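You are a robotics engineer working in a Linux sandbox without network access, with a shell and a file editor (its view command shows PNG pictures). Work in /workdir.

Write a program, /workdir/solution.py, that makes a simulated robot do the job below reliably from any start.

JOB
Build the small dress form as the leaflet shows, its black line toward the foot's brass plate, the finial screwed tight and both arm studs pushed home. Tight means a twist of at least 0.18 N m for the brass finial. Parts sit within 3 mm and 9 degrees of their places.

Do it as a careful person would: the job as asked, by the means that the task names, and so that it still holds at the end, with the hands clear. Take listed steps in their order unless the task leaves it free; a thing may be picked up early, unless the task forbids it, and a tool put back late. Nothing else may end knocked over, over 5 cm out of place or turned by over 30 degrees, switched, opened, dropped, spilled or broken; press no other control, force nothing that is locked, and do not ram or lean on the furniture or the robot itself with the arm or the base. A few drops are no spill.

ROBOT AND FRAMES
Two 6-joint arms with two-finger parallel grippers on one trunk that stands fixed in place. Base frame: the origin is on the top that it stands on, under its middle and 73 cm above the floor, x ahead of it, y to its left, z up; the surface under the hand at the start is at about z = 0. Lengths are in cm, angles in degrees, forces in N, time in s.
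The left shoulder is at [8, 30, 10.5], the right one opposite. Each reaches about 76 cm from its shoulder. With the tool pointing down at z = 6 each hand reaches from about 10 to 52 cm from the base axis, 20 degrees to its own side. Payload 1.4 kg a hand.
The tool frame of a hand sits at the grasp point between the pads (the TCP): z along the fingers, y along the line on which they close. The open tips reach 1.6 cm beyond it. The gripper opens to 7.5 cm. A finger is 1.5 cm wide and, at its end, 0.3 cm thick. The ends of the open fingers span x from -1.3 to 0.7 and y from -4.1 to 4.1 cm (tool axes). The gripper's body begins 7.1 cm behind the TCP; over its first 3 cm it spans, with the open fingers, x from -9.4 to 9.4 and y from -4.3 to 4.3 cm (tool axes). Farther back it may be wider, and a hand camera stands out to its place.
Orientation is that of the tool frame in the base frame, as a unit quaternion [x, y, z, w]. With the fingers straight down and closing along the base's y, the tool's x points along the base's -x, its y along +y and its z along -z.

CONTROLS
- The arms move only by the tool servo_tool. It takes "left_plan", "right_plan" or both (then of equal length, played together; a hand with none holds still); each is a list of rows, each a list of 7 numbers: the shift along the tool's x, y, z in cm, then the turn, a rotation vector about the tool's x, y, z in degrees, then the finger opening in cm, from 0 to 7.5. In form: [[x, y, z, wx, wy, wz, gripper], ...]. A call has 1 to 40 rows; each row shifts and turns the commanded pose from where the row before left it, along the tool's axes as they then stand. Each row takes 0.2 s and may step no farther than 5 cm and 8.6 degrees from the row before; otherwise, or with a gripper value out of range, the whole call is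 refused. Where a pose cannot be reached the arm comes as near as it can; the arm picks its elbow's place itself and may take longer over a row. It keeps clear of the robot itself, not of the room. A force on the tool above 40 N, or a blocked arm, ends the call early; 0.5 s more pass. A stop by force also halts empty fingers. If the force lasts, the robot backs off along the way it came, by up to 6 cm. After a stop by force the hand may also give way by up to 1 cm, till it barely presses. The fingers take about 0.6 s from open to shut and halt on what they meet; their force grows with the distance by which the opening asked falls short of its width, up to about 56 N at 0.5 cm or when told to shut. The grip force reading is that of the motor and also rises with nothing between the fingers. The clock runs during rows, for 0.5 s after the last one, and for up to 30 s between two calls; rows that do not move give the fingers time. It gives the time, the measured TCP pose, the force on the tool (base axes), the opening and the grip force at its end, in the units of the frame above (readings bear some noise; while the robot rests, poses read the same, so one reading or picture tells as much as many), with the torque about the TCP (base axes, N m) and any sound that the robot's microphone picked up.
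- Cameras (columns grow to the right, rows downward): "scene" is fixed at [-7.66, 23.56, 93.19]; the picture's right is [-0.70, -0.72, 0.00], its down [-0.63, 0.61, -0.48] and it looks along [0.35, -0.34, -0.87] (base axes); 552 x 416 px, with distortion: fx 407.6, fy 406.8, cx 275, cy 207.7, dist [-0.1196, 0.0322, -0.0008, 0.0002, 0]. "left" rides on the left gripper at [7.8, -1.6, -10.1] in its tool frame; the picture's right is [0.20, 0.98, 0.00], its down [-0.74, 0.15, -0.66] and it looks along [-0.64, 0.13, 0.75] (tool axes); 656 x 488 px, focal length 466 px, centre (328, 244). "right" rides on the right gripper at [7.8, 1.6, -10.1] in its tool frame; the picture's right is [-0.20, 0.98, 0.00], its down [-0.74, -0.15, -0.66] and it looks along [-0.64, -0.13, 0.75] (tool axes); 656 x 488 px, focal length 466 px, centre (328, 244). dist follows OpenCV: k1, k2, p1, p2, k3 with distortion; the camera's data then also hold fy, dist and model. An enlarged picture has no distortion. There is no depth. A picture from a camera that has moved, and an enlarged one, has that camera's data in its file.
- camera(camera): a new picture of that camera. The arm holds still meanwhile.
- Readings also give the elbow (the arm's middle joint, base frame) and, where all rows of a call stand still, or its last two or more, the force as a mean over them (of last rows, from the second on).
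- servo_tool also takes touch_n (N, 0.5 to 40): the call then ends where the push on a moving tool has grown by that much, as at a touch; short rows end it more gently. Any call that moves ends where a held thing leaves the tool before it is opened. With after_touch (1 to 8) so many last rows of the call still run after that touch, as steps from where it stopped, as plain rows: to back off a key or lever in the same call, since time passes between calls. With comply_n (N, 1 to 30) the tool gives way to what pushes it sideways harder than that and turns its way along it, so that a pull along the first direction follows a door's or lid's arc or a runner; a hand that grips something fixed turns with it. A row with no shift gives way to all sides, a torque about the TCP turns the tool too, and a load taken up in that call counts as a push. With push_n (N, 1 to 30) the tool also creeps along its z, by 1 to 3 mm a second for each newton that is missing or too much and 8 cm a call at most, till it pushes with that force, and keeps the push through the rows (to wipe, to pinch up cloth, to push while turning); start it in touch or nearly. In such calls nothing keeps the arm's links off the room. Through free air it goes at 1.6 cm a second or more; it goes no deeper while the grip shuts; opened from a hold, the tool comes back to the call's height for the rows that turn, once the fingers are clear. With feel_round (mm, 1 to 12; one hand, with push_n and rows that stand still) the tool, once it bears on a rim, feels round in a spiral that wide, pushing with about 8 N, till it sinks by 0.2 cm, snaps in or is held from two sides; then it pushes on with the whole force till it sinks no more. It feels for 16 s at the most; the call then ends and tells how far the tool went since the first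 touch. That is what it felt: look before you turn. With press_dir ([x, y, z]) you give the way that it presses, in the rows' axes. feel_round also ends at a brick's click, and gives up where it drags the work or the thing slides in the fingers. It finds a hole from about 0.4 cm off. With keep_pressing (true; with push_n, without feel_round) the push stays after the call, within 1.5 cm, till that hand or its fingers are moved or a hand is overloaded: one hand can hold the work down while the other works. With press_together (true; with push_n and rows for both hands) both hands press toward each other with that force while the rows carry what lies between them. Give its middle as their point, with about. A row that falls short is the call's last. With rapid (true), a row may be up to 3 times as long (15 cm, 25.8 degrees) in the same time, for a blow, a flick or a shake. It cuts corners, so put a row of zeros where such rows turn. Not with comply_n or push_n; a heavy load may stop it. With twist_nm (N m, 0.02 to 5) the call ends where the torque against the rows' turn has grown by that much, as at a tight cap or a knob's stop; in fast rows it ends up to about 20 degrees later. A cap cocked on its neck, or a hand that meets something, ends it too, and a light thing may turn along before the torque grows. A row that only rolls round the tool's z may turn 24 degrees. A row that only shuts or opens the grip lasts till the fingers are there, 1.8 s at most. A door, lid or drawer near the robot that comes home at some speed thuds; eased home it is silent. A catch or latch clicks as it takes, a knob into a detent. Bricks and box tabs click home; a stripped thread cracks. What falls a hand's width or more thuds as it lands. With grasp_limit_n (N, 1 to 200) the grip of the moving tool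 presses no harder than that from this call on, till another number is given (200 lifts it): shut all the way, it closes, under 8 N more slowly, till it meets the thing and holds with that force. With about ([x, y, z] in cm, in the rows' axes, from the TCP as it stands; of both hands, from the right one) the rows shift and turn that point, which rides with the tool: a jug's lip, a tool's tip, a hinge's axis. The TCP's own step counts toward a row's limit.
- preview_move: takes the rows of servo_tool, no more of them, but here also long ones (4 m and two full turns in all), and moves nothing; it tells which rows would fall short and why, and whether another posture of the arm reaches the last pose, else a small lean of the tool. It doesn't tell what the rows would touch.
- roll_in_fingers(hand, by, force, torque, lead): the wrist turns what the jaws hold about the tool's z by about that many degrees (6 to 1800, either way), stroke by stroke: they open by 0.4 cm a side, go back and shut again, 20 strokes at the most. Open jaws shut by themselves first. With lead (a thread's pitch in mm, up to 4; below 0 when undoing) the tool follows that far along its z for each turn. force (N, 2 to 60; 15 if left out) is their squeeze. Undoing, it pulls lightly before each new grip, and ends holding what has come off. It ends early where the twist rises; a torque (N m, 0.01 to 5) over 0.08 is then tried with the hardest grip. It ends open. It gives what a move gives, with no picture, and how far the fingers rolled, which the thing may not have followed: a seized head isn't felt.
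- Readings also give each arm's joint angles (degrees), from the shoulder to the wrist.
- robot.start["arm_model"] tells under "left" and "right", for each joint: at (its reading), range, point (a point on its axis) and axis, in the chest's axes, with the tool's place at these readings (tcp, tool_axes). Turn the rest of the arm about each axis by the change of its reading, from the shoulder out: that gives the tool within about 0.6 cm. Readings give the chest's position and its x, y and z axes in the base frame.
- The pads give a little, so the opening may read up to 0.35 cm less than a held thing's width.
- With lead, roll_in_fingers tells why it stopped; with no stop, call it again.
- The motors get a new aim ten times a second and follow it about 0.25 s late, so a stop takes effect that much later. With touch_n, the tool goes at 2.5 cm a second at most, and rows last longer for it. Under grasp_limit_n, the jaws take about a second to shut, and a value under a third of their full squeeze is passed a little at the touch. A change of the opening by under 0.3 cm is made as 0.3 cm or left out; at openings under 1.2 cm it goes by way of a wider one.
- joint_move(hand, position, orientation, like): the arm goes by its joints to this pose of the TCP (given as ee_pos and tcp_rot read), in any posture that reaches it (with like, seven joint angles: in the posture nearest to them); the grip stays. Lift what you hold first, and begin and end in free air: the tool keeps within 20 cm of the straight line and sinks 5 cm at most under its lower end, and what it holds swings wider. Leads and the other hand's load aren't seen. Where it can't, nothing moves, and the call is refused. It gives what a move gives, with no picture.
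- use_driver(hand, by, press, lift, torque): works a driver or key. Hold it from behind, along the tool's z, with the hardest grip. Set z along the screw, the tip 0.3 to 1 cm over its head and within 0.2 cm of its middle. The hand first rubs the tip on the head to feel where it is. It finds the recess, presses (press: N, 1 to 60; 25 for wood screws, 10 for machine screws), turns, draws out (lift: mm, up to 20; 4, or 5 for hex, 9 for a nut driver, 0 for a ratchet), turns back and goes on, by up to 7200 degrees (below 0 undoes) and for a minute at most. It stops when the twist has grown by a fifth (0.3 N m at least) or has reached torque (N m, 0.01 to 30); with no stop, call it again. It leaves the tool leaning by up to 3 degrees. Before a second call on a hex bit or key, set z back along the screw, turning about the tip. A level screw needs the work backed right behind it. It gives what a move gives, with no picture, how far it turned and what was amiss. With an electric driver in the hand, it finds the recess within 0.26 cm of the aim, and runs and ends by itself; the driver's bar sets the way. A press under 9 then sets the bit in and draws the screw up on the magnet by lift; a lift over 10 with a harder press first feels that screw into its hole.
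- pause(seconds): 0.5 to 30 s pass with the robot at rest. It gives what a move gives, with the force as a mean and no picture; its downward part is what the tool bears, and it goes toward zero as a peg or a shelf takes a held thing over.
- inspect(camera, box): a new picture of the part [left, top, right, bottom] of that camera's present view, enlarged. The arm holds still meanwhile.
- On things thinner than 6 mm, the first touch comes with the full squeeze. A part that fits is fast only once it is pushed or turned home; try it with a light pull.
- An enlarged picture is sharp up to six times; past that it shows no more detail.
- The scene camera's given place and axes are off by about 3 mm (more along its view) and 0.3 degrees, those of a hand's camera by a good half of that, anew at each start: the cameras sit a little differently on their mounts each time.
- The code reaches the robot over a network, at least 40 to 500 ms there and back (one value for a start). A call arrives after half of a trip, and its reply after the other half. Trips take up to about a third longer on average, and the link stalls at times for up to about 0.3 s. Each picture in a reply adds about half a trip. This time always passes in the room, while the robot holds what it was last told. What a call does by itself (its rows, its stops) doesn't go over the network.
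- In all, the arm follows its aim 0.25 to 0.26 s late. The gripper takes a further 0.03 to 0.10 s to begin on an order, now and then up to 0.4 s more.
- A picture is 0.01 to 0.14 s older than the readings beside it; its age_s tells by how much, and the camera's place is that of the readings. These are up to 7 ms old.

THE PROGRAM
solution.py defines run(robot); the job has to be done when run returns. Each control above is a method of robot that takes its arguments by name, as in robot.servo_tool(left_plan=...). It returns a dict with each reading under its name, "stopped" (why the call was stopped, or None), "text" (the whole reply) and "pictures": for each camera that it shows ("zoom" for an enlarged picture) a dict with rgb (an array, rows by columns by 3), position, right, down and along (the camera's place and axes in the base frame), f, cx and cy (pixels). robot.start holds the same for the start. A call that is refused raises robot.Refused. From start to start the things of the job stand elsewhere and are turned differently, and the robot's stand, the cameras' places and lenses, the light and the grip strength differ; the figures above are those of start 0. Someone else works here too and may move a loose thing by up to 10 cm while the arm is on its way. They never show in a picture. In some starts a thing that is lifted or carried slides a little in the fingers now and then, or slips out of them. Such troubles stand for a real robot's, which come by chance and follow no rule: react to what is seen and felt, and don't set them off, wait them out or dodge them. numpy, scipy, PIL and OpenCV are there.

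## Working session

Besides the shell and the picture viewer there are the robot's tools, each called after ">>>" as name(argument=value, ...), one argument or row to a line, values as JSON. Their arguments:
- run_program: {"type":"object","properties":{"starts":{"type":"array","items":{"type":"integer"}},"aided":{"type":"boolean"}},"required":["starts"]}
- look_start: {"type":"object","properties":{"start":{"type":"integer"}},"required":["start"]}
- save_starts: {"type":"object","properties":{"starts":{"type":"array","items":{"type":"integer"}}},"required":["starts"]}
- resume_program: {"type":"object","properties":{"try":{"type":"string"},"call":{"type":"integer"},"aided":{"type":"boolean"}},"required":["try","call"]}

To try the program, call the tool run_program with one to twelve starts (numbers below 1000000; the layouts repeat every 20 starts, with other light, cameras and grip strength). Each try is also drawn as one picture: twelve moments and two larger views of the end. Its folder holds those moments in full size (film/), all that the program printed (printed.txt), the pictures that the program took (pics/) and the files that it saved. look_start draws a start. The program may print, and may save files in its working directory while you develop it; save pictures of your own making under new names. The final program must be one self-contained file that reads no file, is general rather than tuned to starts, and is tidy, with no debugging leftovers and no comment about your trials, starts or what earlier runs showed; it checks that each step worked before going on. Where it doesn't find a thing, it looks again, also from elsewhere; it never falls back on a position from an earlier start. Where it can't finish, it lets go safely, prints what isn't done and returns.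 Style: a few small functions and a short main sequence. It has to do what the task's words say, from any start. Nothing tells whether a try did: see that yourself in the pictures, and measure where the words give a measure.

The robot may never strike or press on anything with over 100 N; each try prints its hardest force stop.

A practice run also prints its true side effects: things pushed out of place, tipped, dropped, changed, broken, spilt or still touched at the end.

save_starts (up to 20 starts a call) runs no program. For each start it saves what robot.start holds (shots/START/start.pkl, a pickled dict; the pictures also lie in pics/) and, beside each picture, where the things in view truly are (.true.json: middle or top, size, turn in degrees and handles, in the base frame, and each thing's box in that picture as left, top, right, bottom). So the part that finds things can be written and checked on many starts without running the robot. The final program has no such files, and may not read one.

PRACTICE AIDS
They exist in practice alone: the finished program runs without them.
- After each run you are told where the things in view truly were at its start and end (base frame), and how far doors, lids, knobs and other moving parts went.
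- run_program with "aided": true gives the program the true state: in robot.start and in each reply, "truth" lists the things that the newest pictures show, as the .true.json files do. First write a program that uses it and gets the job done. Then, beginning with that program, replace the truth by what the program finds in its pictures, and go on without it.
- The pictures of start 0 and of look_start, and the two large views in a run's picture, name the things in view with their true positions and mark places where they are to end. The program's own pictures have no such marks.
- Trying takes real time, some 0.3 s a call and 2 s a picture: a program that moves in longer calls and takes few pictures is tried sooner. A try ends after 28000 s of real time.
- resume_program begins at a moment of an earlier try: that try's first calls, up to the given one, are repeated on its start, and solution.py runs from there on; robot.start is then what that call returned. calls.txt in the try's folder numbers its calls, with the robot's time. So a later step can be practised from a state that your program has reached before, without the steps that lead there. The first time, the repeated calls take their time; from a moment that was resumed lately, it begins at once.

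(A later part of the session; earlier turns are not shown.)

```bash
cd /workdir && ls && wc -l src/*.py
```

```text
keep
pics
runs
shots
solution.py
src
start0
tools
v
   373 src/arm.py
    95 src/calib.py
    97 src/dv.py
   111 src/e0.py
   158 src/find.py
   361 src/hand.py
   210 src/job.py
   129 src/kin.py
   288 src/main.py
   234 src/plan.py
   173 src/see.py
   159 src/shapes.py
   332 src/stud.py
   160 src/survey.py
    73 src/world.py
     0 src/x0.py
    20 src/x1.py
    24 src/x10.py
    12 src/x11.py
    13 src/x12.py
     6 src/x13.py
    12 src/x14.py
    12 src/x15.py
    12 src/x16.py
    14 src/x17.py
    14 src/x18.py
     5 src/x19.py
     9 src/x2.py
    15 src/x20.py
    23 src/x21.py
    26 src/x22.py
    33 src/x23.py
    10 src/x24.py
    10 src/x25.py
    19 src/x26.py
    37 src/x3.py
    19 src/x4.py
    14 src/x5.py
    27 src/x6.py
    31 src/x7.py
    33 src/x8.py
    16 src/x9.py
  3419 total
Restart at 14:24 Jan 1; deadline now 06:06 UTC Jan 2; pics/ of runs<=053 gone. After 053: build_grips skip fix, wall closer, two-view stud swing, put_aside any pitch
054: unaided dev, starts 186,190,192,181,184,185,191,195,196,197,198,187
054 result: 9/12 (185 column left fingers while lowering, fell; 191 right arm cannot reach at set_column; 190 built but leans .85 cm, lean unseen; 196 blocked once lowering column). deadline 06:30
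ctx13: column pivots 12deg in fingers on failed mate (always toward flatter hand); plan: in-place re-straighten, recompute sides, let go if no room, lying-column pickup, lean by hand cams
```

```bash
cd /workdir && cat src/hand.py
```

```text
# ---------------------------------------------------------------- taking and setting down

WEIGHTS = {"foot": 11.5, "column": 3.0, "holder": 1.5, "hip": 0.8, "finial": 0.8}
NEAR = (0.8, 0.8, 0.2, 0.6, 0.6, 4)
IN_HAND = (0.5, 0.5, 0.3, 1.5, 1.5, 1.5)
Grip = namedtuple("Grip", "arm grasp opening cost")


class Lost(Trouble):
    """A thing is not where it was believed to be."""

    def __init__(self, name):
        super().__init__(f"the {name} is not where it was")
        self.name = name


def backed(tool, distance=6.0):
    return tool @ up(-distance)


def nearby(view, place, turns=(0,), depths=(0, -0.8, 0.8)):
    """Guesses round a pose: nearer, farther and turned."""
    ray = (place[:3, 3] - view.eye) / np.linalg.norm(place[:3, 3] - view.eye)
    return [nudge(place, place[:3, 3], np.r_[depth * ray * [1, 1, 0], 0, 0, by]) for depth in depths for by in turns]


def locate(arm, name, spread=NEAR):
    """Measure a thing's place with the hand's camera, together with what it sits on or carries."""
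    view, group = arm.look(), company(arm.places, name)
    name = next(iter(group))
    before, rigid = arm.places[name], {name: np.eye(4)} if name == "foot" else group
    turns = (0,) if name in ROUND and pitch_of(before) < 45 else (0, -8, 8, -16, 16, -24, -32)[:7 if name == "foot" else 3]
    found = fit([view], joined(rigid), nearby(view, before, turns), 2, spread, rigid)
    dev_fit(view, name, found, joined(rigid), rigid)  #dev
    dev_log("locate", NF[0], name, found.score, found.seen, found.pose[:3, 3] - before[:3, 3], rotvec(found.pose @ inv(before)), quiet=True)  #dev
    if found.seen > 0.1 or not arm.held:
        if found.score + 0.1 * (name in DIM_EDGED) < 0.45:
            raise Lost(name)
        put(arm.places, group, pose(found.pose[:3, 3], rot(2, rotvec(found.pose @ inv(before))[2]) @ before[:3, :3]))
    return view


def swing(by):
    """A turn about the line between the pads."""
    return up(1.2) @ pose(rotation=rot(1, by)) @ up(-1.2)


def swing_scores(arm, view, swings, reach=1.0):
    loads = arm.tool @ swing(swings) @ arm.hold
    return np.array([fit([view], MESHES[arm.held], [load], reach, IN_HAND, (arm.held,)).score for load in loads])


def look_at_load(arm, side=None):
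    """A view of the load. It can swing between the pads, which shows a little in this view and well in one from the side."""
    if arm.width < 0.5:
        raise Lost(arm.held)
    view, swings = arm.look(), np.arange(-69, 70, 3) if side else np.arange(-30, 31, 6)
    scores, doubts = swing_scores(arm, view, swings), 0.08 * (swings != 0) + np.abs(swings) / 400
    if side:
        scores, doubts = gaussian_filter1d(scores + 2 * swing_scores(arm, side, swings, 1.5), 1.3) / 3, np.abs(swings) / 500
    best = np.argmax(scores - doubts)
    if swings[best]: dev_log("swung", arm.held, swings[best], bool(side), scores[best], scores[swings == 0], quiet=True)  #dev
    if scores[best] > (0.4 if arm.held == "column" else 0.5):
        arm.hold = swing(swings[best]) @ arm.hold
    return view


def check_hold(arm):
    """Measure how the load sits in the fingers."""
    view = look_at_load(arm)
    tool = arm.tool_at(view.q)
    found = fit([view], MESHES[arm.held], nearby(view, tool @ arm.hold, depths=(0, -0.4, 0.4)), 1, IN_HAND, (arm.held,))
    dev_fit(view, arm.held, found)  #dev
    dev_log("hold", NF[0], arm.held, found.score, found.seen, arm.width, found.pose[:3, 3] - (tool @ arm.hold)[:3, 3], rotvec(found.pose @ inv(tool @ arm.hold)), quiet=True)  #dev
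    if found.score > 0.4:
        arm.hold = inv(tool) @ found.pose


def look_down_at(arm, name, tool):
    """Locate a thing from higher up than a flat grip would see it; returns the view, if there is a place for one."""
    heading, point = np.degrees(np.arctan2(tool[1, 2], tool[0, 2])), arm.places[name][:3, 3] + [0, 0, 2]
    tools = np.array([backed(tool_pose(point, heading + by, tilt), distance)
                      for tilt in (40, 30, 20) for distance in (8, 11, 14) for by in (0, 15, -15)])
    for tool in tools[arm.fits(tools, room=1.5)][:1]:
        arm.travel(tool)
        return locate(arm, name)


def close_on(grip, name):
    arm = grip.arm
    rest(arm.other)
    arm.jaws(grip.opening)
    seen = name == "column" and look_down_at(arm, name, arm.places[name] @ grip.grasp)
    arm.travel(backed(arm.places[name] @ grip.grasp))
    if not seen:
        locate(arm, name)
    tool = arm.places[name] @ grip.grasp
    arm.settle(backed(tool, 3), backed(tool, 1.5), 0.35)
    if name in STUDS:
        locate(arm, name)
        tool = arm.places[name] @ grip.grasp
    arm.settle(backed(tool, 1.5), tool, 0.18)
    dev_log("at", (inv(tool) @ arm.tool)[:3, 3], rotvec(inv(tool) @ arm.tool), arm.bias, quiet=True)  #dev
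    shut_on(arm, name)
    arm.hold[1, 3] = inv(grip.grasp)[1, 3]


def shut_on(arm, name):
    """Shut gently first, so that a thing that is not caught squarely is not flung away."""
    arm.jaws(0, 6)
    arm.jaws(0)
    dev_log("shut", name, arm.width, quiet=True)  #dev
    arm.load = company(arm.places, name) if name == "holder" else {name: np.eye(4)}
    arm.held, arm.hold, arm.weight = name, inv(arm.tool) @ arm.places[name], WEIGHTS.get(name, 0.3)
    arm.force[2] = -arm.weight
    for member in arm.load:
        del arm.places[member]


def pin_holder(arm, keep_off):
    """Press the holder to the table with shut fingertips, if that can be done clear of the other hand's poses."""
    x, y, heading, tilt = RANDOM.uniform((-4, -5, 0, -25), (4, 5, 360, 48), (4000, 4)).T
    tools = arm.places["holder"] @ backed(tool_pose(np.c_[x, y, np.full(len(x), 0.8)], heading, tilt), 1.6)
    costs = strain(arm, up(np.array([1, 5])) @ tools[:, None], 0, ()) + np.abs(tilt) / 50
    good = np.flatnonzero(costs < np.inf)
    for tool in keep_off:
        apart = arm.apart(arm.joints(tools[good])[0], arm.other.joints(tool)[0], 0)
        costs[good] += np.where(apart > 2, 6 / apart.clip(1, 8), np.inf)
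    dev_log("pin", costs.min(), (costs < np.inf).sum(), quiet=True)  #dev
    if costs.min() < np.inf:
        tool = tools[costs.argmin()]
        arm.jaws(0)
        arm.travel(up(5) @ tool)
        arm.go((up(1) @ tool, 0, 4))
        arm.trim()
        arm.go((tool, 0, 3), (tool, (0, 0, -8), 6))
        return arm


def unpin(arm):
    if arm.force[2] < 0:
        arm.go((arm.aim, 0, 5), (up(5) @ arm.aim, 0, 5))
        rest(arm)


def pull(arm, name, attempt):
    """Rock a part outward while the other hand watches the holder, or after two attempts pins it.

    If the holder comes along, it is pushed back. Returns how far the part has come out."""
    def seat():
        with suppress(Lost):
            locate(eye, "holder", IN_HAND)
        return arm.places["holder"] @ RACKED[name]

    part, axis = arm.tool @ arm.hold, arm.places["holder"][:3, :3] @ RACKED[name][:3, 2].round()
    pivot = part[:3, 3] + axis
    level = nudge(arm.aim, pivot, np.r_[0, 0, 0, np.degrees(np.cross(part[:3, 2], axis))])
    way = [level, pose(4 * axis) @ level, pose(4 * axis + [0, 0, 6]) @ level]
    watch = "holder", pivot, lambda sights: 4 * np.abs(sights @ axis), way
    eye = attempt > 1 and pin_holder(arm.other, way[:2]) or vantage([arm.other], *watch) or arm
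    rocks = (2, 3, 4.5)[attempt % 3] * np.array([(1, 0), (0, 1), (-1, 0), (0, -1), (0, 0)]) @ part[:3, :2].T
    first = seat()
    for stage in range(4):
        arm.go(*[(nudge(level, pivot, np.r_[0.25 * (5 * stage + k) * axis, rock]), (0, 0, -1), 3)
                 for k, rock in enumerate(rocks, 1)])
        moved = (seat() - first)[:3, 3] @ axis
        drawn = (arm.tool @ arm.hold - part)[:3, 3] @ axis - moved
        dev_log("drawn", name, eye.hand, drawn, "moved", moved, quiet=True)  #dev
        if drawn > 2.8:
            break
        if moved > 0.8 and drawn < 1.4:
            arm.go((pose(drawn * axis) @ level, 0, 8))
            break
    unpin(arm.other)
    put(arm.places, company(arm.places, "holder"), settled("holder", arm.places["holder"]))
    return drawn


def draw_out(grip, name):
    """Ease a part out of the light holder. A grip too far in pinches the holder as well; one too far out slips off."""
    arm, racked = grip.arm, company(grip.arm.places, name)[name]
    out, drawn, empty = 0.3, 0.0, 0
    for attempt in range(9):
        if not arm.held:
            close_on(grip._replace(grasp=up(out) @ grip.grasp), name)
        if arm.width > 0.5:
            out, drawn = out + 0.15, drawn + pull(arm, name, attempt - empty)
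        else:
            out, drawn, empty = out - 0.2, 0.0, empty + 1
        if empty == 3:
            raise Lost(name)
        if drawn > 2.4:
            return
        if drawn < 0.8:
            let_go(arm, grip.opening, arm.places["holder"] @ racked)
            arm.go((backed(arm.aim), 0, 5))
            drawn = 0.0
    raise Trouble(f"the {name} does not come out of the holder")


def take(grip, name):
    arm = grip.arm
    if name in RACKED and "holder" in company(arm.places, name):
        draw_out(grip, name)
    else:
        close_on(grip, name)
    if arm.width < 0.5:
        let_go(arm, grip.opening, arm.tool @ arm.hold)
        raise Lost(name)
    arm.go((up(1) @ arm.aim, 0, 4), (up(3.5 if name == "column" else 6) @ arm.aim, 0, 5))
    check_hold(arm)


def let_go(arm, opening, place):
    arm.go((arm.aim, (0, 0, -arm.weight), 2))
    arm.jaws(opening)
    put(arm.places, arm.load, place)
    arm.force[2] += arm.weight
    arm.held, arm.weight = None, 0.0


def unrolled(name, grasp):
    """The grasp for setting down: a stud's is turned about its axis until the fingers open level."""
    roll = np.degrees(np.arctan(grasp[0, 1] / grasp[1, 1])) if name in STUDS and abs(grasp[2, 1]) < 0.7 else 0
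    return pose(rotation=rot(2, roll)) @ grasp


def set_down(grip, place):
    arm, name = grip.arm, grip.arm.held
    arm.hold = inv(unrolled(name, inv(arm.hold)))
    tool = place @ inv(arm.hold)
    rest(arm.other)
    arm.travel(up(6) @ tool)
    arm.go((up(1.5) @ tool, 0, 4))
    arm.trim()
    arm.go((tool, 0, 4), (up(-0.1) @ tool, (0, 0, -arm.weight - 1), 3))
    let_go(arm, arm.width + 0.7, settled(name, arm.tool @ arm.hold))
    arm.jaws(grip.opening)
    arm.go((backed(tool), 0, 5))
    locate(arm, name)


def outlook(arm, name, points, awkward, keep_off=(), cut_off=(), count=12000):
    """The cost and posture of the best place for a hand's camera to see one or more points on a thing.

    awkward rates the directions of sight; keep_off holds tool poses that the other arm is going to take,
    cut_off postures to which there is no way."""
    azimuth, dip, roll, distance = RANDOM.uniform((0, 10, 0, 20), (360, 68, 360, 52), (count, 4)).T
    points, sights = np.atleast_2d(points), rot(2, azimuth) @ rot(1, 90 + dip)
    cameras = pose(points.mean(0) - sights[:, :, 2] * distance[:, None], sights @ rot(2, roll) @ rot(0, -14))
    tools = cameras @ inv(arm.mount)
    q, reach = arm.joints(tools)
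    cost = awkward(sights[:, :, 2]) + np.abs(dip - 32) / 20 + distance / 12 + np.abs(q - arm.posture).max(1) / 200
    for posture in cut_off:
        cost[np.abs(q - posture)[:, :3].max(1) < 25] = np.inf
    good = np.flatnonzero((reach > 8) & (cost < 10) & in_frame(arm, tools, points).all(1))
    good = good[arm.room(q[good], 7.5, alone=True) > 3]
    for tool in keep_off:
        good = good[arm.apart(q[good], arm.other.joints(tool)[0], 7.5) > 7]
    for k in good[np.argsort(cost[good])]:
        if not behind_things(arm.places, cameras[k, :3, 3], points, company(arm.places, name)).any():
            return cost[k], q[k]
    return np.inf, None


def vantage(arms, *wish):
    """Take the hand with the best outlook there; returns its arm, or None if neither has one."""
    cut_off = []
    for count in (25000, 100000, 100000, 100000):
        options = [(*outlook(arm, *wish, cut_off=cut_off, count=count), arm) for arm in arms]
        cost, q, arm = min(options, key=lambda option: option[0])
        dev_log("NO vantage" if q is None else "vantage", arm.hand, wish[0], cost, q, quiet=True)  #dev
        if q is None:
            continue
        if arm.other in arms:
            rest(arm.other)
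        with suppress(OutOfReach):
            arm.travel(arm.tool_at(q))
            arm.jaws(7.5)
            return arm
        cut_off.append(q)


def watching(worker, mouth, tools):
    """The wish to see a mouth on the form across the line of sight of the hand that works there in these poses."""
    point = apply(mouth, [0, 0, 1])[0]
    along = unit(point - (tools[0] @ worker.mount)[:3, 3])
    return "foot", point, lambda sights: 3 * np.abs(sights @ along) + 6 * (sights @ mouth[:3, 2]).clip(0), tools


def find_line(cell, name):
    """Look at a slice's long side until it is clear where its black line is; returns whether it is."""
    for _ in range(4):
        place = cell.places[name]
        arm = vantage(cell.arms, name, place[:3, 3] + [0, 0, 1], lambda sights: 14 * (1 - np.abs(sights @ place[:3, 1]))**2)
        if not arm:
            break
        view = locate(arm, name)
        place = cell.places[name]
        turned = place @ pose([0, 2 * BLOCKS[name][0][1], 0], rot(2, 180))
        front_shows = apply(inv(place), view.eye)[0, 1] < 0
        vote = line_vote(view, name, place) if front_shows else -line_vote(view, name, turned)
        dev_log("line", name, front_shows, vote, OPT[-1:] and OPT[-1][0][0], quiet=vote > 0)  #dev
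        if vote > 0:
            return True
        if vote < 0:
            cell.places[name] = turned
    return False


def triangulate(views, places, point, least=0.36, through=(), reach=1.6):
    """How some things have moved together, from several views, each trusted across its line of sight to a point."""
    mesh, guess = joined({name: pose(-point) @ place for name, place in places.items()}), pose(point)
    stiffness, pull = np.diag(1 / np.square(IN_HAND)), np.zeros(6)
    for whole in views:
        view = copy(whole)
        view.blocked = lambda eye, points, skip: whole.blocked(eye, points, skip) | (cdist(points, [point])[:, 0] > 8)
        found = fit([view], mesh, nearby(view, guess, depths=(0, -0.7, 0.7)), reach, IN_HAND, (*places, *through))
        step = np.r_[found.pose[:3, 3] - point, rotvec(found.pose)]
        dev_fit(view, next(iter(places)), found, mesh, (*places, *through))  #dev
        dev_log("  tri", NF[0], next(iter(places)), found.score, found.seen, step, quiet=True)  #dev
        if found.score > least:
            along = np.outer(*[unit(point - view.eye)] * 2)
            trust = block_diag((np.eye(3) - along) / 0.05**2 + along / 0.5**2, (np.eye(3) - along) / 2**2 + along / 0.6**2)
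            stiffness, pull = stiffness + trust, pull + trust @ step
    if not pull.any():
        raise Lost(next(iter(places)))
    return nudge(np.eye(4), point, np.linalg.solve(stiffness, pull))


def stack(places):
    """The column with what is on it, or the bare foot."""
    return {name: places[name] for name in list(company(places, "foot"))[1:] or ["foot"]}


def tie(view, places):
    """Correct a view's camera by where it shows things whose places are trusted."""
    point = next(iter(places.values()))[:3, 3]
    for reach, least in ((3, 0.3), (0.8, 0.42)):
        moved = triangulate([view], places, point, least, reach=reach)
        view.camera = pose(point - apply(moved, point)[0]) @ view.camera


def both_views(arm, side_on=False):
    """Views through both hands' cameras, tied together by the load, whose hold is measured anew."""
    other = arm.other.look()
    own = look_at_load(arm, other if side_on else None)
    load = arm.tool @ arm.hold
    load = triangulate([own], {arm.held: load}, load[:3, 3]) @ load
    arm.hold = inv(arm.tool) @ load
    with suppress(Lost):
        tie(other, {arm.held: load})
        return own, other
    return own,


def line_up(arm, mouth, *earlier):
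    """Where a mouth on the form really is."""
    return triangulate(both_views(arm, arm.held == "column") + earlier, stack(arm.places), mouth[:3, 3], 0.32) @ mouth
```

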